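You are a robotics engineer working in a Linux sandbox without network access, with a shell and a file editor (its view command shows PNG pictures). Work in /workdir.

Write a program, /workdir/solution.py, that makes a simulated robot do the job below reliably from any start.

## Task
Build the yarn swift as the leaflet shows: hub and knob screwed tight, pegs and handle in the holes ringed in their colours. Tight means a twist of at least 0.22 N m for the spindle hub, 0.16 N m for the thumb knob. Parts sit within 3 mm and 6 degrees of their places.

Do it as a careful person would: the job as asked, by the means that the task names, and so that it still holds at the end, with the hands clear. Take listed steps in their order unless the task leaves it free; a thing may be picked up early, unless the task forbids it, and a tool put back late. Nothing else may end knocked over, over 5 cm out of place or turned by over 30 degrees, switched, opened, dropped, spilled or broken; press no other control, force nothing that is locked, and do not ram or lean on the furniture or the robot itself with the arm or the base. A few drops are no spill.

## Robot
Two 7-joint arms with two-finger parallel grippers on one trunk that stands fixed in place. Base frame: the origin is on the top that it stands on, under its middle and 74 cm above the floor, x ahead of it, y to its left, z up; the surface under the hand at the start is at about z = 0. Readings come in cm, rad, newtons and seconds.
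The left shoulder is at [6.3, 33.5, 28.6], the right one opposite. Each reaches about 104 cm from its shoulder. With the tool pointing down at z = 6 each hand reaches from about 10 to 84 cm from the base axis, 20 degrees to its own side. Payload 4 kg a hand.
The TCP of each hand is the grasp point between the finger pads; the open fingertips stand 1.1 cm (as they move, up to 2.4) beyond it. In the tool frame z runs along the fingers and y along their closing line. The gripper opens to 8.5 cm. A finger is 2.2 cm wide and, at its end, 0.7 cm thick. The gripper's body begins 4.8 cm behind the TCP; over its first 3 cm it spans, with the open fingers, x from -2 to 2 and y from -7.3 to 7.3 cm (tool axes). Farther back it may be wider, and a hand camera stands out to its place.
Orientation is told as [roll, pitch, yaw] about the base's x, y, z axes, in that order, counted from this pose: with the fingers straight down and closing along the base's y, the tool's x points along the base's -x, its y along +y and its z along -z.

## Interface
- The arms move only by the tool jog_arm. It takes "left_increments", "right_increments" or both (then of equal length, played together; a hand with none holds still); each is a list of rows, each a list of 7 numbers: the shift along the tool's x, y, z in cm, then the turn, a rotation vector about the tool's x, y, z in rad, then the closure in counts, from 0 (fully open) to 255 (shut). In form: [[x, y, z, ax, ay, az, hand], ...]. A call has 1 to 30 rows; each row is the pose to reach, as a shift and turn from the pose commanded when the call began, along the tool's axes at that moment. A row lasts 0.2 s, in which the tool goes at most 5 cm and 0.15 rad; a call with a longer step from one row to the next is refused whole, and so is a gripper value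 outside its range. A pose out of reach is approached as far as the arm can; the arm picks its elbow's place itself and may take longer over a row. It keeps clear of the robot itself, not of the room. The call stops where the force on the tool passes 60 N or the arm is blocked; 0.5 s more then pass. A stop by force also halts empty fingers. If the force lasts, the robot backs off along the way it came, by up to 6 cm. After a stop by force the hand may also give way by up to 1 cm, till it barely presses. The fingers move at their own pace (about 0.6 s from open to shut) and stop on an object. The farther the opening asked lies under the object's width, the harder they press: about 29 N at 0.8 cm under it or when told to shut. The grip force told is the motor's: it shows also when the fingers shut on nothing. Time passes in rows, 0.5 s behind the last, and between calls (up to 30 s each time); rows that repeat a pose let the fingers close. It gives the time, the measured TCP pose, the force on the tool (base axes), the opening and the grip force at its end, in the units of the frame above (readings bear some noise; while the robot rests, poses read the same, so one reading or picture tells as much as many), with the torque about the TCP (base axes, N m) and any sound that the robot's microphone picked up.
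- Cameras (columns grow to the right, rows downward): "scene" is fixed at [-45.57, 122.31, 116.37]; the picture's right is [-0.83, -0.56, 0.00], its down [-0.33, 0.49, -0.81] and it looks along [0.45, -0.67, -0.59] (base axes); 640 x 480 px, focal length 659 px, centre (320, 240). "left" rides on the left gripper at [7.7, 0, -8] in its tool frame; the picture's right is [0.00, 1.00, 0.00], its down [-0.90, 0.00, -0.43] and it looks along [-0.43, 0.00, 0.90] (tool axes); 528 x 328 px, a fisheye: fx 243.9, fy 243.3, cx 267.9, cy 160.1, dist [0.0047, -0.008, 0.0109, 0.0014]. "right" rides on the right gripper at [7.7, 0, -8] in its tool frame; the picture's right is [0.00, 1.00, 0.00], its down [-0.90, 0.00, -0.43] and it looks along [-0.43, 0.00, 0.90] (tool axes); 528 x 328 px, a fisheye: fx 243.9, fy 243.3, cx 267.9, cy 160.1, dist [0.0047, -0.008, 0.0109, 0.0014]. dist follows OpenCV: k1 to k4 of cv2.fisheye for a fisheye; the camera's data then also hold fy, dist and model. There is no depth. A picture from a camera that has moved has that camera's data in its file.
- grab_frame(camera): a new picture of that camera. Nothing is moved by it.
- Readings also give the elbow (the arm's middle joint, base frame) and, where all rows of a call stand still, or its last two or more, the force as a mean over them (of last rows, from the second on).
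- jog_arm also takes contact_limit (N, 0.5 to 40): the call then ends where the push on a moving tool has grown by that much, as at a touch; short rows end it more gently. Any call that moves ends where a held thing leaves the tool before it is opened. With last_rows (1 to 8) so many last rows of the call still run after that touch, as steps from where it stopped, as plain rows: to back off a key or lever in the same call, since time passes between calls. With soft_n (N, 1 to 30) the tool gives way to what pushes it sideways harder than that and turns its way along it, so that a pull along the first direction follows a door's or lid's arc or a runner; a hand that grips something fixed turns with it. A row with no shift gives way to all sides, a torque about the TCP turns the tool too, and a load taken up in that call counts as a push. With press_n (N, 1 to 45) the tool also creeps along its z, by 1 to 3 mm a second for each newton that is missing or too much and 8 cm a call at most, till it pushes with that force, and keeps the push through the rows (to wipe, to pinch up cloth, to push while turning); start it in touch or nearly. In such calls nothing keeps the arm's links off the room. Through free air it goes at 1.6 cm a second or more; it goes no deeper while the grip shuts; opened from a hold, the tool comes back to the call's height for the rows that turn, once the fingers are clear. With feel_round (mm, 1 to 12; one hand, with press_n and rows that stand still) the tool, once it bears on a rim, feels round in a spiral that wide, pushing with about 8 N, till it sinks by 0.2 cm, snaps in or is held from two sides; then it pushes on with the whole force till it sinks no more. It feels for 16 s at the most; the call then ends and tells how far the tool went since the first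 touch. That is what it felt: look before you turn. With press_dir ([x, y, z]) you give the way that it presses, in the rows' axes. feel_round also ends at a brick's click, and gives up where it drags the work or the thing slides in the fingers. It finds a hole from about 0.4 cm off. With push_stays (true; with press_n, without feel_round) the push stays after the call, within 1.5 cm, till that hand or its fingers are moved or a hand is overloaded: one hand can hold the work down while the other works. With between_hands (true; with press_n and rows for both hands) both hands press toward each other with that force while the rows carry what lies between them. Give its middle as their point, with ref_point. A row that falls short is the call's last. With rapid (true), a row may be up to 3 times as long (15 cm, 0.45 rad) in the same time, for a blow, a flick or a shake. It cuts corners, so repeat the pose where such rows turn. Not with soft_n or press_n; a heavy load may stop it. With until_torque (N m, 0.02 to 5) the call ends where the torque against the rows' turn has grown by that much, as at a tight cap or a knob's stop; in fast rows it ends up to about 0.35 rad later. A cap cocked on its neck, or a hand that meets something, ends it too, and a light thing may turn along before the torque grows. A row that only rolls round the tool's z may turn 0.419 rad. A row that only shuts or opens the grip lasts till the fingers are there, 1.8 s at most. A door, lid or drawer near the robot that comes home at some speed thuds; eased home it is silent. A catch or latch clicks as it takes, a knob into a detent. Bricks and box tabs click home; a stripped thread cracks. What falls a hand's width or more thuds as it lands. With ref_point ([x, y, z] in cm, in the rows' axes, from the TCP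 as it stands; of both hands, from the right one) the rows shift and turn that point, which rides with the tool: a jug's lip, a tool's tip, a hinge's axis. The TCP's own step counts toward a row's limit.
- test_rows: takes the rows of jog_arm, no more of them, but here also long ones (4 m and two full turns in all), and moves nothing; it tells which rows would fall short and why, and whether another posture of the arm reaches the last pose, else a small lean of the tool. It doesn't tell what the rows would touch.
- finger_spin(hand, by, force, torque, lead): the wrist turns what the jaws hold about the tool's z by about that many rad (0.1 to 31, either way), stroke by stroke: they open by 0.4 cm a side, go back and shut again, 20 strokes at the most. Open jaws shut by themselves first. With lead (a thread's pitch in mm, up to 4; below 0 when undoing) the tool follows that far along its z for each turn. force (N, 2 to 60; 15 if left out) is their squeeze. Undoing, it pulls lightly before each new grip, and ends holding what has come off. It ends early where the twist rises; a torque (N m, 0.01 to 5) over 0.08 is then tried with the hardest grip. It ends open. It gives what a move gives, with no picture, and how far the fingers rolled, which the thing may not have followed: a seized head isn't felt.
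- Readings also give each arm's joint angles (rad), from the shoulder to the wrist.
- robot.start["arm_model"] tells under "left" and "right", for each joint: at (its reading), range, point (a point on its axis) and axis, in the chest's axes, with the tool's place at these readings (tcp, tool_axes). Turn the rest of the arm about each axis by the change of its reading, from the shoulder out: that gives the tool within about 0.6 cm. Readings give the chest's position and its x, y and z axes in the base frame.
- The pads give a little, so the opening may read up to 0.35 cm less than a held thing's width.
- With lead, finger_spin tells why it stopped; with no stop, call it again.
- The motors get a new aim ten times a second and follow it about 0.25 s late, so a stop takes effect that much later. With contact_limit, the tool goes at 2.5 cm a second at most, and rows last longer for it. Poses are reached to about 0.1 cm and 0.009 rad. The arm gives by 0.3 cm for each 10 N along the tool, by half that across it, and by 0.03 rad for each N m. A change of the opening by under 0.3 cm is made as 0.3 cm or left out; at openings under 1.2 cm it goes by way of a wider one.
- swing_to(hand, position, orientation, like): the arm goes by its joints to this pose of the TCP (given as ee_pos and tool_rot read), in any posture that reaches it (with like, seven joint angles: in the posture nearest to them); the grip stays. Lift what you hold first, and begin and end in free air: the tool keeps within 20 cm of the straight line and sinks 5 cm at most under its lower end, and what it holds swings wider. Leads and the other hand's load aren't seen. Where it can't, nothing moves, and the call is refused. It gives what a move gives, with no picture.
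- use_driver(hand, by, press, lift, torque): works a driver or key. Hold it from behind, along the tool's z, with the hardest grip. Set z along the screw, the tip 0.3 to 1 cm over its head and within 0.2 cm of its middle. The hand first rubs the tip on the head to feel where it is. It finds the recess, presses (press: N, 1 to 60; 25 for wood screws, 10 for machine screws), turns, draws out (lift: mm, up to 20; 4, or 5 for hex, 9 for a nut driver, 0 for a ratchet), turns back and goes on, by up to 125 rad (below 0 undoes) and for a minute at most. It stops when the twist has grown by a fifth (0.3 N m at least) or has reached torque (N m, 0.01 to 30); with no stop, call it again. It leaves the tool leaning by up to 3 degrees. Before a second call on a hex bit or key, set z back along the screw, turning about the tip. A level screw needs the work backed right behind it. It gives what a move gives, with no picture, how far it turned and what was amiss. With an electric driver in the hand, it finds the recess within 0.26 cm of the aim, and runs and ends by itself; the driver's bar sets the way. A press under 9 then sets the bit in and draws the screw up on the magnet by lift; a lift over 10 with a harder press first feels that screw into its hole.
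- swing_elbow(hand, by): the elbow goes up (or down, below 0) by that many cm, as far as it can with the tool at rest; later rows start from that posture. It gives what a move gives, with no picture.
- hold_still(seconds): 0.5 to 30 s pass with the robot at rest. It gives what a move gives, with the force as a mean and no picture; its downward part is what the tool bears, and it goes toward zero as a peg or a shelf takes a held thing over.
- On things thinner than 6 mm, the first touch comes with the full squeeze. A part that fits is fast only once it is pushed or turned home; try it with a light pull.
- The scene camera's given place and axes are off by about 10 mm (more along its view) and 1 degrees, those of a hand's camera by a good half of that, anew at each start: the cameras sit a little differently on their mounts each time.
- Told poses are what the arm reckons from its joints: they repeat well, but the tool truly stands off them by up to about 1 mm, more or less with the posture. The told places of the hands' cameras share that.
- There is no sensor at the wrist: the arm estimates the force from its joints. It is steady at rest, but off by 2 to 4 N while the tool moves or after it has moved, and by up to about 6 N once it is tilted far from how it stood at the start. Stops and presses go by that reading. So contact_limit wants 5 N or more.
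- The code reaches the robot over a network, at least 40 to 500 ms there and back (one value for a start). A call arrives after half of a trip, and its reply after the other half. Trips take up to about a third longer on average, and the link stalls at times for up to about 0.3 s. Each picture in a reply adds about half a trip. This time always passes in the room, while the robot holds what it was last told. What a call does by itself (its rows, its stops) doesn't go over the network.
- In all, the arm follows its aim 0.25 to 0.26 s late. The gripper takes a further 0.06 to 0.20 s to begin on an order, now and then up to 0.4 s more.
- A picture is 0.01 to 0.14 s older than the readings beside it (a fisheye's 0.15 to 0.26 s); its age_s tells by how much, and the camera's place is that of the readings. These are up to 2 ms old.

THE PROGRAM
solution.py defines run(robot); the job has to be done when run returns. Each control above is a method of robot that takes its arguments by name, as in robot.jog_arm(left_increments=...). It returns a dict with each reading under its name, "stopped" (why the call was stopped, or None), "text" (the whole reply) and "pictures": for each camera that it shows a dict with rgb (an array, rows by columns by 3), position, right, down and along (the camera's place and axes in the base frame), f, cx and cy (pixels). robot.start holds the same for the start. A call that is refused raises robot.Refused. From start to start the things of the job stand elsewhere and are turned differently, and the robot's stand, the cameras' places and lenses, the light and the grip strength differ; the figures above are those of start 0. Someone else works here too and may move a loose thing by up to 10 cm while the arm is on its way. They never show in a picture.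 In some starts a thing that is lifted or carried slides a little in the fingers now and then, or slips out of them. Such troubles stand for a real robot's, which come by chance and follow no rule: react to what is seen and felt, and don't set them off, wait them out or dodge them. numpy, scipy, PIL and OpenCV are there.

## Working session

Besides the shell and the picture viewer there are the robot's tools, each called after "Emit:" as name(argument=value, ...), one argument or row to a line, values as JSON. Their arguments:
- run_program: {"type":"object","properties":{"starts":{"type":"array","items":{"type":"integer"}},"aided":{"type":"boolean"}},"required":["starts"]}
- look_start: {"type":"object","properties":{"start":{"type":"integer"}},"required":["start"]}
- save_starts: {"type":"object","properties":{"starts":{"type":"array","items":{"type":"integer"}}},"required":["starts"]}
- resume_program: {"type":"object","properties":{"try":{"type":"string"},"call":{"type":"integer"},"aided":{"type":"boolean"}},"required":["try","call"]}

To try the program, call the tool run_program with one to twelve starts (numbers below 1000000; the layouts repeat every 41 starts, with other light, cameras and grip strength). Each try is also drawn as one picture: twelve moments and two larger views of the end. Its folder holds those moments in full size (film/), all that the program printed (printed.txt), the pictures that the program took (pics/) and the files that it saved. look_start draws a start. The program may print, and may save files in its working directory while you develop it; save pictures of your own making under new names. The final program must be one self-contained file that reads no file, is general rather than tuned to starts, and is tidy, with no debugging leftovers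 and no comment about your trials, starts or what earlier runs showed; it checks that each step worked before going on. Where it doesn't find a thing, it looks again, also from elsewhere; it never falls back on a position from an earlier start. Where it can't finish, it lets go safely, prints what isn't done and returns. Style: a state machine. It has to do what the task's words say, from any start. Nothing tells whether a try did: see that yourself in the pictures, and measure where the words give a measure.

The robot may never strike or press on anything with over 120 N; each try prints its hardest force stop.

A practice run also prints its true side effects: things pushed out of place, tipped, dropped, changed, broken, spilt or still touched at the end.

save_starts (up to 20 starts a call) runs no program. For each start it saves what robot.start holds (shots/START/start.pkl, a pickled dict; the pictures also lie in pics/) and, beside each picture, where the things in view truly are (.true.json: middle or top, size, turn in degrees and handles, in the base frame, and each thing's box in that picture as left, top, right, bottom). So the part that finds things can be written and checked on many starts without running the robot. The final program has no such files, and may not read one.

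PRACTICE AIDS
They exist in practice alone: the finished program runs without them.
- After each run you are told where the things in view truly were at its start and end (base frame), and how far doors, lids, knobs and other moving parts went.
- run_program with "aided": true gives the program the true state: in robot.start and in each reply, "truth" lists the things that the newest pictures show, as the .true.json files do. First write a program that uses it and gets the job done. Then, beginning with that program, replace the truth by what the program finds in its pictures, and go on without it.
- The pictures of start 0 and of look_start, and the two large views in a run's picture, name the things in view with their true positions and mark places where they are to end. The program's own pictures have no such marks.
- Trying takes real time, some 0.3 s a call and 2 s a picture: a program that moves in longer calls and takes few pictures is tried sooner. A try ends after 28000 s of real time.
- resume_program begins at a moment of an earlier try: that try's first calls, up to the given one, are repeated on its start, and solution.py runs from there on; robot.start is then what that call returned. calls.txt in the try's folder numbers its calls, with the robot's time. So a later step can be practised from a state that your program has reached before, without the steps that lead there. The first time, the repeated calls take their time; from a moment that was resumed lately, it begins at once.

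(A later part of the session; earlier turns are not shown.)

```bash
cd /workdir; sed -n 200,400p src/f_plan.py; cat src/g_watch.py
```

```text
        own = np.c_[part.cloud, np.zeros(len(part.cloud))]
        if box_corners(boxes[[1, 2, 3, 5, 6, 7, 8, 9, 10, 11]], grasp.tool)[:, 2].min() < 0.1 or box_gap(boxes[8:], grasp.tool, own, 1) < 0.1:
            return np.inf, 0
        best = (np.inf, 0)
        for spare, cost in ((1.8, 0), (1.0, 0.8), (0.45, 3.0)):
            if cost < best[0]:
                best = min(best, (cost + crowding(self.shaft_gap(grasp.tool, grasp.width + spare, obstacles)), grasp.width + spare))
        return best

    def drop_room(self, move, obstacles):
        """The cost of the gripper's closeness to other things where it lets go."""
        tool = move.goal @ inverse(move.hold)
        lowest = box_corners(gripper_boxes(move.width), tool)[:, 2].min()
        return crowding(self.shaft_gap(tool, move.width + 0.8, obstacles)) + (np.inf if lowest < -0.9 else max(0, -3 * lowest))

    def goal_costs(self, move, goals):
        """The move once for each goal (cost, pose) that the hand can bring the part to, with its cost."""
        for cost, goal in goals:
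            tool = goal @ inverse(move.hold)
            cost += move.hand.strain(tool) if abs(tool[2, 1]) < 0.25 else np.inf
            if cost < np.inf:
                yield cost + max(0, tool[2, 2] + 0.7) * 3, move._replace(goal=goal)

    def moves(self, part, goals, busy, straight=False):
        """The ways to bring the part to one of the goals, the cheapest first; busy is the hand that is at work."""
        obstacles, queue, order, rooms, given = self.obstacles(part), [], itertools.count(), {}, []

        def push(cost, *entry):
            if cost < np.inf:
                heapq.heappush(queue, (cost, next(order), *entry))

        for index, grasp in enumerate(grasps(part)):
            hold = inverse(grasp.tool) @ part.pose
            for hand in self.hands if not straight or hold[2, 2] < -0.995 else ():
                strain = max(hand.strain(grasp.tool), hand.strain(shifted(grasp.tool, UP * LOOK_HEIGHT)))
                travel = 0.15 * abs(hand.coordinates(grasp.tool)[3] - hand.here[3]) + 0.5 * (hand is not busy)
                push(grasp.cost + strain + travel, "grip", (index, hand), Move(part, hand, hold, grasp.width, 0), grasp)
        while queue:
            cost, _, stage, key, move, grasp = heapq.heappop(queue)
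            if stage == "grip":
                if key[0] not in rooms:
                    rooms[key[0]] = self.grip_room(part, grasp, obstacles)
                push(cost + rooms[key[0]][0], "goal", key, move._replace(opening=rooms[key[0]][1]), grasp)
            elif stage == "goal":
                twist = move.hand.coordinates(grasp.tool)[3]
                for extra, option in self.goal_costs(move, goals):
                    end_twist = move.hand.coordinates(option.goal @ inverse(move.hold))[3]
                    extra += 0.15 * abs(end_twist - twist) + 2 * straight * max(0, deg(225) - end_twist)
                    push(cost + extra, "drop", key, option, grasp)
            elif given.count(key) >= 2:
                continue
            elif stage == "drop":
                push(cost + self.drop_room(move, obstacles), "ready", key, move, grasp)
            else:
                given.append(key)
                DEV["cost"] = cost  # dev
                yield move

    def seats(self, step, part):
        """The poses (cost, pose) in which the part counts as fitted."""
        place = shifted(self.place(step), UP * step.thread)
        if part.shape.is_turned:
            return [(0.0, pose(place[:3, 3], turn(UP * yaw) @ righted(part.pose))) for yaw in deg(np.arange(0, 360, 15))]
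        seats = [place, place @ flat_pose(0, 0, 0, np.pi)]
        crank = np.array([HANDLE_HOLE, 0, 0])
        return [(min(3.0, *(ease(hand, apply(T, crank)) for hand in self.hands)) * (part.name == "upper arm"), T) for T in seats]

    def spots(self, part, lying=False, count=8):
        """Poses (cost, pose) on the table in which the part is out of the way and easy to take up again.

        A turned part is stood upright; if it stands on its head, or is to stay lying, it is laid on its side.
        """
        if not part.shape.is_turned:
            level = min((stance[:3, :3] for stance in stances(part.shape)), key=lambda R: -R[2] @ part.pose[2, :3])
            rotations, yaws, spins = [level], deg(np.arange(0, 180, 15)), (0, np.pi)
        else:
            if part.pose[2, 2] < -0.7:
                rotations = [part.pose[:3, :3] @ turn(heading(a) * np.pi / 2) for a in deg(np.arange(0, 360, 45))]
            else:
                rotations = [righted(part.pose, np.pi / 2 * lying)]
            yaws, spins = [0.0], deg(np.arange(0, 360, 30))
        model = Part(part.name, resting(part.shape, rotations[0], 0, 0))
        points = rim(model)
        if part.shape.is_turned:
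            points = np.vstack([[heading(a)[:2] * norm(points).max() for a in deg(np.arange(0, 360, 45))], (0, 0)])
        x, y, yaw = (a.ravel() for a in np.meshgrid(np.arange(6, 66, 2.0), np.arange(-60, 61, 2.0), yaws))
        c, s = np.cos(yaw)[:, None], np.sin(yaw)[:, None]
        world = np.dstack([x[:, None] + c * points[:, 0] - s * points[:, 1], y[:, None] + s * points[:, 0] + c * points[:, 1]])
        free = self.distances(world, part).min(1)
        room = room_left(part.name, (world - self.site[:2, 3]) @ self.site[:2, :2], bars_before(part.name))
        eases = np.array([ease(hand, world[:, -1]) for hand in self.hands])
        cost = (norm(world[:, -1] - part.middle[:2]) / 25 + (np.maximum(0, 7 - free) / 3) ** 2 + np.maximum(0, 2 - room) / 2
                + eases.min(0) + np.minimum(eases.max(0), 4) / 4)
        cost[(free < 2.5) | (room < 0.3) | ~self.on_table(world, 4).all(1)] = np.inf
        goals = []
        for _ in range(count):
            k = cost.argmin()
            if cost[k] < np.inf:
                goals += [(cost[k], resting(part.shape, turn(UP * (yaw[k] + spin)) @ R, x[k], y[k])) for R in rotations for spin in spins]
                cost[np.hypot(x - x[k], y - y[k]) + 10 * np.abs(wrap(yaw - yaw[k], np.pi)) < 7] = np.inf
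        obstacles = self.obstacles(part)
        return [(cost + self.righting_cost(Part(part.name, T), obstacles), T) for cost, T in goals] if lying else goals

    def righting_cost(self, part, obstacles):
        """The cost of the best grasp with which a lying part can be stood upright."""
        steep = [(grasp.cost + min(hand.strain(grasp.tool) for hand in self.hands), grasp) for grasp in grasps(part)
                 if grasp.tool[:3, 2] @ part.pose[:3, 2] < -0.55]
        cost, grasp = min(steep, key=lambda entry: entry[0])
        return 2 * (cost + self.grip_room(part, grasp, obstacles)[0]) if cost < 2 else np.inf

    def distances(self, points, without):
        """How far each point lies from the nearest thing, seen from above."""
        def cells(points):
            return tuple(np.moveaxis(np.clip(2 * points[..., :2] + 200, 0, 399).astype(int), -1, 0))

        free = np.ones((400, 400), np.uint8)
        free[cells(self.obstacles(without))] = 0
        return cv2.distanceTransform(free, cv2.DIST_L2, 5)[cells(points)] / 2

    def best_site(self):
        """Where to build: in easy reach of both hands, with room for the arms and little to clear away."""
        bar = self.part("studded foot bar")
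        grid = np.meshgrid(np.arange(20, 47, 1.5), np.arange(-27, 28, 1.5), deg(np.arange(0, 180, 10)))
        x, y, yaw = (np.r_[own, values.ravel()] for own, values in zip((*bar.pose[:2, 3], bar.yaw), grid))
        centre, along, across = np.c_[x, y], np.c_[np.cos(yaw), np.sin(yaw)], np.c_[-np.sin(yaw), np.cos(yaw)]
        cost = np.r_[0 if bar.upright else np.inf, np.full(len(x) - 1, 1.5)] + sum(np.minimum(ease(hand, centre), 8) for hand in self.hands)
        holes = [centre + side * PEG_HOLE * way for side in (-1, 1) for way in (along, across)]
        peg_hands = [hand for hand in self.hands if ease(hand, self.block.middle) < np.inf] or self.hands
        cost += sum(np.minimum(np.min([ease(hand, hole) for hand in peg_hands], 0), 8) for hole in holes) / 2
        cost += sum(30 * ~self.on_table(centre + side * 15 * way) for side in (-1, 1) for way in (along, across))
        rings = []
        for part in self.things:
            away = rim(part)[None] - centre[:, None]
            local = np.dstack([np.sum(away * along[:, None], 2), np.sum(away * across[:, None], 2)])
            room = room_left(part.name, local, bars_before(part.name))
            if part.name == "bearing ring":
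                rings.append(room)
                room = room_left(part.name, local, bars_before("spindle hub"))
            if part in self.loose and part.name != "skein peg":
                cost += (room < 0) * (3 + part.shape.size[0] / 10) + 0.1 * np.clip(2 - room, 0, 2)
            else:
                cost += 10 * np.maximum(0, -room)
                cost += (part is not self.block) * np.maximum(0, 22 - norm(away).min(1)) ** 2 / 8
        cost += 3 * (np.max(rings, 0) < 0)
        k = cost.argmin()
        note("site", x[k], y[k], np.degrees(yaw[k]), "cost", cost[k], "stays" * int(k == 0))  # dev
        return flat_pose(x[k], y[k], 0, yaw[k]), k == 0

    def room_of(self, part, bars):
        return room_left(part.name, (rim(part) - self.site[:2, 3]) @ self.site[:2, :2], bars)

    def blockers(self, step):
        """The loose parts that have to be cleared away before the step."""
        return [part for part in self.loose if step.part in bars_before(part.name) and part.name != "skein peg"
                and self.room_of(part, [step.part]) < -0.7]

    def route(self, hand, start, end, opening, load=None, hold=None):
        """Tool poses that lead from start to end (the hand's coordinates) over and round everything; None if none do."""
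        obstacles, boxes = self.obstacles(load), gripper_boxes(opening)

        def is_free(coordinates, margin=1.5):
            T = hand.place_of(coordinates)
            bodies = [(boxes, T)] + ([(load.shape.boxes, T @ hold)] if load else [])
            return all(box_corners(*body)[:, 2].min() > margin and self.gap(*body, obstacles) > margin for body in bodies)

        def at(coordinates, height):
            return np.r_[coordinates[:2], max(coordinates[2], height), coordinates[3:]]

        def clear_above(coordinates):
            return next((c for c in (at(coordinates, coordinates[2] + lift) for lift in range(0, 26, 2)) if is_free(c, 1.9)), coordinates)

        first, last = clear_above(start), clear_above(end)
        options = []
        for height in (0, 10, 14, 18, 22, 27, 32, 38):
            options.append((height, [at(first, height), at(last, height)]))
            for share, radius in itertools.product((0.5, 0.1, 0.9), (40, 32, 50)):
                via = [np.array([start[0] + share * (end[0] - start[0]), radius, height, twist, 0, 0]) for twist in (start[3], end[3])]
                options.append((height + 12, [at(first, min(height, first[2] + 5)), *via, at(last, min(height, last[2] + 5))]))
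        for _, keys in sorted(options, key=lambda option: option[0]):
            way = between(keys)
            strains = (hand.strain(hand.place_of(c)) for c in way[::2])
            if all(strain < np.inf for strain in itertools.dropwhile(np.isinf, strains)) and all(map(is_free, way[1::2])):
                return [hand.place_of(c) for c in [*way, end]]
        return None


def between(keys):
    """Hand coordinates that lead evenly from one key to the next, about a row apart."""
    way = [keys[0]]
    for a, b in zip(keys, keys[1:]):
        change = b - a
        shift = norm(np.array([change[0] * max(a[1], b[1]), change[1], change[2]]))
        angle = norm(np.array([change[0] + change[3], change[4], change[5]]))
        count = int(max(shift / (0.9 * ROW_SHIFT), angle / (0.9 * ROW_TURN))) + 1
        way += [a + change * k / count for k in range(1, count + 1)]
    return way

# ---------------------------------------------------------------- keeping the scene up to date

BARS = ("upper arm", "lower arm", "studded foot bar", "cross foot bar")
SEARCH_ORDER = (*BARS[:2], "peg block", *BARS[2:], "spindle hub", "thumb knob", "winding handle", "bearing ring", "skein peg")
NUDGED = (0.3, 0.3, 0, 0, 0, 0.05)
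IN_HAND = (0.15, 0.1, 0.15, 0.003, 0.03, 0.003)
SLID_IN_HAND = (1.0, 0.1, 1.0, 0.01, 0.3, 0.01)


class Lookout:
    """Brings the scene in line with the pictures."""

    def __init__(self, scene):
        self.scene = scene
        self.block_holes = BLOCK_HOLES[:4]

    @property
    def lost(self):
        scene = self.scene
        pegs_due = [part for part in scene.loose if part.name == "skein peg" and part.last_seen is None]
        parts = [part for part in [scene.block, *scene.loose] if part.pose is None and (scene.block.pose is not None or part not in pegs_due)]
        return sorted(parts, key=lambda part: SEARCH_ORDER.index(part.name))

    @property
    def bars(self):
        return [part for part in self.scene.things if part.name in BARS]

    def is_plausible(self, part):
        return self.scene.on_table(part.middle, -1) and all(
            norm(other.cloud - part.middle).min() > 1.15 for other in self.scene.things if other is not part)

    def survey(self, views):
        """Find the table, the leaflet and the parts, correcting the cameras roughly on the way."""
        scene = self.scene
        for hand in scene.hands:
            hand.table_tint = table_tint([view for view in views if view.hand is hand])
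        for view in views:
            view.label()
        self.find_room(views)
        arms = [scene.part(name) for name in BARS[:2]]
        for arm in arms:
            find(arm, views, scene.things, self.is_plausible, 0.3, stances(arm.shape)[:1])
        calibrate(self.bars, views, scene.things, (1.5, 0.8, 0.4))
        for arm in arms:
            arm.pose = None
        self.seek(views, 0.6, [part for part in self.lost if not part.shape.is_turned])
        calibrate(self.bars, views, scene.things, (0.6, 0.3))
        self.find_room(views)
        self.seek(views, 0.65)

    def find_room(self, views):
        self.scene.table = find_table(views)
        self.scene.leaflet.pose = find_leaflet(views, azimuth(self.scene.table[:, 0]))

    def seek(self, views, least, parts=None):
        """Search the views for what is lost."""
        for part in parts or self.lost:
            if part is self.scene.block:
                self.find_block(views, least)
            else:
                score = find(part, views, self.scene.things, self.is_plausible, least)
                note("find", part.name, score, part.pose is not None and part.middle, truth(part))  # dev

    def find_block(self, views, least):
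        """Find the peg block, and the holes in which its pegs stand."""
        scene, block = self.scene, self.scene.block
        pegs = [part for part in scene.loose if part.name == "skein peg" and part.pose is None and part.last_seen is None]
        block.shape = filled_block(self.block_holes)
        score = find(block, views, scene.things, self.is_plausible, least)
        block.shape = SHAPES["peg block"]
        note("find block", score, block.pose is not None and block.middle, truth(block))  # dev
        if block.pose is not None:
            places = {x: block.pose @ flat_pose(x, 0, BLOCK_HEIGHT - TENON) for x in BLOCK_HOLES}
            holes = sorted(places, key=lambda x: -likeness(Part("skein peg", places[x]), views, scene.things)[0])
            for peg, x in zip(pegs, holes):
                peg.pose, peg.hole = places[x], x

    def lose_block(self):
        pegs = [part for part in self.scene.loose if part.hole is not None]
        self.block_holes = [peg.hole for peg in pegs]
        for peg in pegs:
            peg.pose, peg.hole = None, None
        self.scene.block.lose()

    def confirm(self, part, view):
        """Refine the part's pose from a close view; says whether it is there."""
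        before, others = part.pose, self.scene.things
        spread = (0.5, 0.5, 0, 0, 0, 0.02 if part.name != "thumb knob" and part.shape.is_turned and part.upright else 0.2)
        matched = fit(part, [view], others, spread, (1.0, 0.4, 0.15))
        score, sight = likeness(part, [view], others)
        note("confirm", part.name, "matched", matched, "like", score, "sight", sight, "moved", part.pose[:2, 3] - before[:2, 3], truth(part))  # dev
        if matched < 0.45 or score < 0.6:
            part.pose = before
        return part.pose is not before

    def notice_changes(self, view, busy):
        """Follow the loose things near the camera, and mark those as lost whose places are bare."""
        scene = self.scene
        for part in [scene.block, *scene.loose]:
            if part is busy or part.pose is None or part.hole is not None or norm(part.cloud[::10] - view.eye).min() > 35:
                continue
            score, sight = likeness(part, [view], scene.things)
            if sight > 0.3 and score < 0.3:
                note("gone?", part.name, score, sight, truth(part))  # dev
                self.lose_block() if part is scene.block else part.lose()
            elif sight > 0.3 and part is not scene.block:
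                before = part.pose
                if fit(part, [view], scene.things, NUDGED, (0.8, 0.3)) < 0.5:
                    part.pose = before

    def riders(self, arm):
        return [part for part in self.scene.built if part.name == arm or part.shape.is_turned and part.step.on == arm]

    def move_swift(self, parts, motion):
        for part in parts:
            part.pose = motion @ part.pose
        self.scene.site = self.scene.built[0].pose

    def track_swift(self, views):
        """Refine the pose of what is built, whose arms may have turned; says whether it is there."""
        scene, built = self.scene, self.scene.built
        if not built:
            return True
        lower, upper = self.riders("lower arm"), self.riders("upper arm")
        before = [part.pose for part in built]
        for reaches, slack in (((0.5, 0.2, 0.1), 1), ((2.5, 1.0, 0.4, 0.15), 5)):
            axis = built[0].pose
            groups = [(built, axis, (0.3 * slack, 0.3 * slack, 0, 0, 0, 0.03 * slack)), (lower + upper, axis, (0, 0, 0, 0, 0, 0.1)),
                      (lower, axis, (0.02, 0.02, 0, 0, 0, 0.01)), (upper, axis, (0.02, 0.02, 0, 0, 0, 0.01))]
            matched = fit_groups(built, views, scene.things, [group for group in groups if group[0]], reaches)
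            bars = [likeness(part, views, scene.things) for part in built if part.name in BARS]
            score = min([score for score, sight in bars if sight > 0.15], default=1.0)
            note("   swift matched", matched, "like", score, truth(*[p for p in built if p.name in BARS and p.name[0] != "c"]))  # dev
            if matched > 0.5 and score > 0.55:
                scene.site = built[0].pose
                return True
            for part, part.pose in zip(built, before):
                pass
            if lower:
                self.best_turn(lower + upper, views)
        return False

    def best_turn(self, parts, views):
        """Turn the parts about the spindle to where the pictures show the arms."""
        axis, scores = self.scene.built[0].pose, []
        notch = axis @ flat_pose(0, 0, 0, deg(6)) @ inverse(axis)
        self.move_swift(parts, np.linalg.matrix_power(inverse(notch), 15))
        for k in range(-14, 16):
            self.move_swift(parts, notch)
            scores.append(sum(likeness(part, views, self.scene.things)[0] for part in parts if part.name in BARS) - 0.002 * abs(k))
        self.move_swift(parts, np.linalg.matrix_power(inverse(notch), 29 - int(np.argmax(scores))))

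    def find_swift(self, views):
        """Search for what is built by its uppermost bar."""
        scene = self.scene
        bar = [part for part in scene.built if part.name in BARS][-1]
        model, others = Part(bar.name), [part for part in scene.things if part not in scene.built]
        find(model, views, others, lambda part: norm(part.middle - bar.middle) < 25, 0.45, [pose(UP * bar.pose[2, 3])])
        if model.pose is None:
            return False
        flip = np.pi * (abs(wrap(model.yaw - bar.yaw)) > np.pi / 2)
        self.move_swift(scene.built, model.pose @ flat_pose(0, 0, 0, flip) @ inverse(bar.pose))
        return self.track_swift(views)

    def measure_hold(self, hand, view):
        """Refine how the load sits between the fingers, where it may have slid or turned; says whether it is seen there."""
        part, others = hand.load, self.scene.things
        pad, before = hand.pose @ pose((0, 0, fingertip(hand.opening) - 1.0)), part.pose
        matched = fit(part, [view], others, IN_HAND, (0.4, 0.15, 0.1), pad)
        best = (matched + likeness(part, [view], others)[0], part.pose)
        first = best[0]  # dev
        if matched < 0.75:
            starts = []
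            for pitch, x, z in itertools.product(deg(np.arange(-80, 81, 10)), (-0.8, 0, 0.8), (0, 0.8)):
                part.pose = pad @ motion([x, 0, z, 0, pitch, 0]) @ inverse(pad) @ before
                starts.append((likeness(part, [view], others)[0] - 0.1 * abs(pitch), part.pose))
            for _, part.pose in [best] + sorted(starts, key=lambda start: -start[0])[:4]:
                matched = fit(part, [view], others, SLID_IN_HAND, (1.0, 0.4, 0.15), pad)
                best = max(best, (matched + likeness(part, [view], others)[0] - 0.1, part.pose), key=lambda entry: entry[0])
        part.pose = best[1]
        change = inverse(pad) @ part.pose @ inverse(before) @ pad  # dev
        note("   hold", first, best[0], "slid", change[:3, 3], np.degrees(rotvec(change)[1]), truth(part))  # dev
        hand.hold = inverse(hand.pose) @ part.pose
        return best[0] > 0.9

    def height_over(self, part, place, views):
        """How far the part sits above the place, on the upright line through it; None if it isn't seen there."""
        scene, starts = self.scene, []
        others = [other for other in scene.things if other is not part]
        for lift in np.arange(0, 3.1, 0.5):
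            part.pose = shifted(place, UP * lift)
            starts.append((likeness(part, views, others)[0] - 0.03 * lift, part.pose))
        part.pose = max(starts, key=lambda start: start[0])[1]
        spread = (0.03, 0.03, 0.5, 0.01, 0.01, 0.01 if part.shape.is_turned and part.name != "thumb knob" else 0.2)
        matched = fit(part, views, others, spread, (0.8, 0.3, 0.1), pose(part.pose[:3, 3]))
        score, sight = likeness(part, views, others)
        note("   sits", part.name, part.pose[:3, 3] - place[:3, 3], "matched", matched, "like", score, sight, truth(part))  # dev
        return part.pose[2, 3] - place[2, 3] if matched > 0.45 and score > 0.55 else None
```

```bash
cd /workdir; sed -n 1,270p src/h_build.py
```

```text
# ---------------------------------------------------------------- the state machine

State = enum.Enum("State", "SURVEY CALIBRATE CHOOSE_SITE PLAN PICK CARRY SET_DOWN INSERT SCREW CHECK ALIGN INSPECT "
                           "RECOVER SEARCH GIVE_UP DONE")

SURVEY_POINT = np.array([36.0, 21.0, 44.0])
SWEEP = deg([90, 180, 270])
SEARCH_POINTS = [(36, 21), (36, -21), (38, 50), (38, -50), (20, 0), (48, 0), (5, 65), (5, -65)]
TROUBLES_PER_STEP = 8
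PRESS, STROKE = 14.0, deg(225)


class Builder:
    """Each state is a method that returns the next state; a Trouble leads to RECOVER."""

    def __init__(self, robot):
        self.robot = robot
        readings = dict(robot.start)
        self.hands = [Hand(robot, side, readings) for side in ("left", "right")]
        self.scene = Scene(self.hands)
        self.lookout = Lookout(self.scene)
        self.todo = list(STEPS)
        self.hand, self.parked = None, set()
        self.move, self.fitting = None, False
        self.views = []
        self.calibrated, self.swift_lost = False, False
        self.troubles, self.shifts = 0, 0

    def run(self):
        state = State.SURVEY
        while state is not State.DONE:
            note(state.name, self.todo[0].part if self.todo else "")  # dev
            try:
                state = getattr(self, state.name.lower())()
            except (Trouble, self.robot.Refused) as trouble:
                print(f"{state.name}: {trouble}")
                note("TROUBLE", state.name, trouble)  # dev
                self.troubles += 1
                state = State.DONE if state is State.GIVE_UP else State.RECOVER if self.troubles <= TROUBLES_PER_STEP else State.GIVE_UP
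        print("Not done: " + ", ".join(step.part for step in self.todo) if self.todo else "The yarn swift is built.")

    # ------------------------------------------------------------ getting about

    def use(self, hand):
        """Make this the hand at work, and park the other one out of its way."""
        for other in self.hands:
            if other is not hand and other not in self.parked:
                self.park(other)
        self.hand = hand
        self.parked.discard(hand)

    def park(self, hand):
        for direction in (60, 85, 110, 135):
            rest = np.array([hand.sign * deg(direction), 32, 33, np.clip(hand.here[3], deg(100), deg(260)), 0, 0])
            if self.scene.gap(gripper_boxes(FULL_OPENING), hand.place_of(rest), self.scene.obstacles(), 5) > 4.9 and self.travel(hand, rest):
                self.parked.add(hand)
                return
        raise Trouble(f"found no way to park the {hand.side} hand")

    def travel(self, hand, end):
        """Go to the hand coordinates by a free way; says whether there was one."""
        route = self.scene.route(hand, hand.here, end, hand.opening, hand.load, hand.hold)
        if route is None or not hand.reaches(route):
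            return False
        hand.follow(route, *((3.0, 0.11) if hand.load else ()))
        return True

    def hover(self, hand, point, height, twist):
        """Go to look down from over the point, as far as the hand reaches it and higher where something is in the way."""
        direction, radius = hand.coordinates(flat_pose(*point[:2]))[:2]
        obstacles = self.scene.obstacles()
        for lift, reach in itertools.product((0, 6, 12), (56, 48, 40)):
            end = np.array([direction, np.clip(radius, 31, reach), height + lift, twist, 0, 0])
            if self.scene.gap(gripper_boxes(hand.opening), hand.place_of(end), obstacles, 3) > 2.5:
                return self.travel(hand, end)
        return False

    def nearest_hand(self, point):
        return min(self.hands, key=lambda hand: abs(norm(point[:2] - hand.base[:2]) - 42) + 8 * (hand is not self.hand))

    def sweep(self, hand, twists=SWEEP):
        return twists if hand.here[3] < np.pi else twists[::-1]

    def observe(self, busy=None):
        """Take a picture with the hand at work, and follow the loose things in it."""
        view = self.hand.look()
        self.views = [view]
        self.lookout.notice_changes(view, busy)
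        return view

    def track_swift(self):
        if not self.lookout.track_swift(self.views) and not self.lookout.find_swift(self.views):
            self.swift_lost = True
            raise Trouble("the swift isn't where it stood")

    # ------------------------------------------------------------ the first look

    def survey(self):
        """Look over the whole table from high up, with both hands."""
        sweeps = {hand: self.sweep(hand) for hand in self.hands}
        for k in range(len(SWEEP)):
            paths = {}
            for hand, twists in sweeps.items():
                hand.closure = 220
                end = hand.coordinates(pose(SURVEY_POINT * (1, hand.sign, 1), TOOL_DOWN))
                end[3] = twists[k]
                risen = hand.here + (0, 0, np.clip(32 - hand.here[2], 0, 8), 0, 0, 0)
                paths[hand] = densify([hand.pose] + [hand.place_of(c) for c in between([risen, end])])
            follow(paths)
            self.views += [hand.look() for hand in self.hands]
        self.lookout.survey(self.views)
        if self.scene.leaflet.pose is None:
            print("The leaflet isn't seen.")
        return State.CALIBRATE if self.lookout.bars else State.SEARCH

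    def calibrate(self):
        """Look at a bar from close by and from all sides, which tells how each camera sits on its hand."""
        for hand in self.hands:
            self.use(hand)
            bar = min(self.lookout.bars, key=lambda bar: abs(norm(bar.middle - hand.base) - 40))
            for twist, height in zip(self.sweep(hand, deg([65, 140, 220, 295])), (9, 18, 9, 13)):
                if self.hover(hand, bar.middle, height, twist):
                    self.views.append(hand.look())
        matched = calibrate(self.lookout.bars, self.views, self.scene.things, (0.6, 0.3, 0.1))
        for hand in self.hands: note("mount", hand.side, hand.correction[:3, 3], np.degrees(rotvec(hand.correction)), matched)  # dev
        if matched < 0.5:
            self.views = []
            raise Trouble("the pictures of the bars don't agree")
        for part in self.scene.loose:
            if part.pose is not None and part.shape.is_turned:
                fit(part, self.views, self.scene.things, NUDGED)
        self.lookout.seek(self.views, 0.65)
        self.calibrated = True
        return State.SEARCH

    def search(self):
        """Look for whatever is lost: first where it was last seen, then all over the table."""
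        lookout = self.lookout
        points = [part.last_seen for part in lookout.lost if part.last_seen is not None]
        points = [self.scene.site[:3, 3]] * self.swift_lost + points + SEARCH_POINTS
        for point in map(np.array, points):
            if not lookout.lost and not self.swift_lost:
                break
            hand = self.nearest_hand(point)
            self.use(hand)
            hand.open(1.2)
            for twist in self.sweep(hand):
                if (lookout.lost or self.swift_lost) and self.hover(hand, point, 24, twist):
                    self.views = self.views[-5:] + [hand.look()]
                    self.swift_lost = self.swift_lost and not lookout.find_swift(self.views)
                    lookout.seek(self.views, 0.72)
            lookout.seek(self.views, 0.6)
        if lookout.lost or self.swift_lost:
            raise Trouble("didn't find the " + ", the ".join([part.name for part in lookout.lost] + ["swift"] * self.swift_lost))
        return State.CALIBRATE if not self.calibrated else State.PLAN if self.scene.built else State.CHOOSE_SITE

    def choose_site(self):
        scene = self.scene
        scene.site, stays = scene.best_site()
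        if stays and not scene.blockers(self.todo[0]):
            self.build_in(scene.part("studded foot bar"))
        return State.PLAN

    # ------------------------------------------------------------ one part after the other

    def build_in(self, part):
        self.scene.loose.remove(part)
        self.scene.built.append(part)
        part.step = self.todo.pop(0)
        self.troubles = self.shifts = 0
        note("BUILT", part.name)  # dev

    def plan(self):
        """Choose the next move: clear the way, fit the next part, or first put it where it can be gripped for that."""
        scene = self.scene
        if self.lookout.lost:
            return State.SEARCH
        if not self.todo:
            return State.INSPECT
        step = self.todo[0]
        parts = sorted((part for part in scene.loose if part.name == step.part), key=lambda part: scene.room_of(part, FOOTPRINTS))
        blockers = scene.blockers(step)
        if self.shifts < 6 and any(self.choose_spot(part) for part in blockers):
            return State.PICK
        if any(scene.room_of(part, [step.part]) < -2.3 and (part.cloud[:, 2].max() > scene.place(step)[2, 3]) for part in blockers):
            raise Trouble(f"can't clear the place of the {step.part}")
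        self.fitting = True
        if any(self.choose(part, scene.seats(step, part), step.thread > 0) for part in parts):
            return State.PICK
        neighbours = [other for other in scene.loose if other.name not in (step.part, "skein peg")
                      and norm(other.cloud[::3, None] - parts[0].cloud[::10]).min() < 6]
        if self.shifts < 10 and any(self.choose_spot(part) for part in parts[:1] + neighbours):
            return State.PICK
        parts[0].lose()
        raise Trouble(f"found no way to take the {step.part}")

    def choose_spot(self, part):
        """Plan to put the part somewhere else on the table."""
        self.fitting = False
        can_stand = part.name != "skein peg" and (part.name != "winding handle" or part.upright)
        ways = [False] * can_stand + [True] * (part.shape.is_turned and not part.upright)
        found = any(self.choose(part, self.scene.spots(part, lying)) for lying in ways)
        self.shifts += found
        return found

    def choose(self, part, goals, straight=False, lifted=True):
        """Take the best move of the part to one of the goals for which the way is free and in reach."""
        scene = self.scene
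        for move in itertools.islice(scene.moves(part, goals, self.hand, straight), 16):
            hand, grasp, place = move.hand, part.pose @ inverse(move.hold), move.goal @ inverse(move.hold)
            self.use(hand)
            approach = scene.route(hand, hand.here, hand.coordinates(shifted(grasp, UP * LOOK_HEIGHT)), move.opening)
            carry = approach and ([place] if not lifted else scene.route(
                hand, hand.coordinates(grasp), hand.coordinates(shifted(place, UP * LOOK_HEIGHT)), move.width, part, move.hold))
            note("   try", part.name, hand.side, DEV["cost"], "from", hand.coordinates(grasp), "to", hand.coordinates(place), "open", move.opening, bool(approach), bool(carry))  # dev
            if carry and hand.reaches([*approach, *[grasp] * 3, *carry, *[place] * 3]):
                self.move = move
                return True
        return False

    def take(self):
        """Go over the move's part, look at it closely and grip it; says False if it has to be planned anew."""
        part, hand, hold, width, opening, _ = self.move
        scene = self.scene
        hand.open(opening)
        if not self.travel(hand, hand.coordinates(shifted(part.pose @ inverse(hold), UP * LOOK_HEIGHT))):
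            raise Trouble(f"found no way to the {part.name}")
        before, view = part.pose, self.observe(part)
        if part in scene.built:
            self.track_swift()
        elif not self.lookout.confirm(part, view):
            self.lookout.lose_block() if part.hole is not None else part.lose()
            self.lookout.seek(self.views, 0.72)
            raise Trouble(f"the {part.name} isn't where it was")
        grasp = part.pose @ inverse(hold)
        if self.lookout.lost or norm(part.pose[:3, 3] - before[:3, 3]) > 1.5 or scene.shaft_gap(grasp, opening, scene.obstacles(part)) < 0.05:
            self.troubles += 0.3
            return False
        hand.follow([shifted(grasp, UP * (LOOK_HEIGHT - 1))])
        short = hand.probe(grasp, 8, 0.5)
        if short > 0.3:
            part.lose() if part in scene.loose and part.hole is None else None
            raise Trouble(f"the fingers met something {short:.1f} cm above the {part.name}")
        note("   grasp off", hand.pose[:3, 3] - grasp[:3, 3])  # dev
        hand.grip(part, width)
        return True

    def pick(self):
        if not self.take():
            return State.PLAN
        hand = self.hand
        hand.hold = shifted(hand.hold, -np.array([0, apply(hand.hold, hand.load.shape.middle)[1], 0]))
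        hand.follow([shifted(hand.pose, UP * 1.5)], 0.75)
        return State.CARRY

    def carry(self):
        """Bring the load over its goal."""
        hand, step = self.hand, self.todo[0]
        height = 2.5 + (step.entry - step.thread) * self.fitting
        if not self.travel(hand, hand.coordinates(shifted(self.move.goal @ inverse(hand.hold), UP * height))):
            raise Trouble(f"found no way to carry the {hand.load.name}")
        return State.INSERT if self.fitting and step.entry else State.SET_DOWN

    def measure_hold(self):
        hand = self.hand
        if not self.lookout.measure_hold(hand, self.observe(hand.load)):
            raise Trouble(f"the {hand.load.name} isn't seen between the fingers")

    def aim(self, goals):
```

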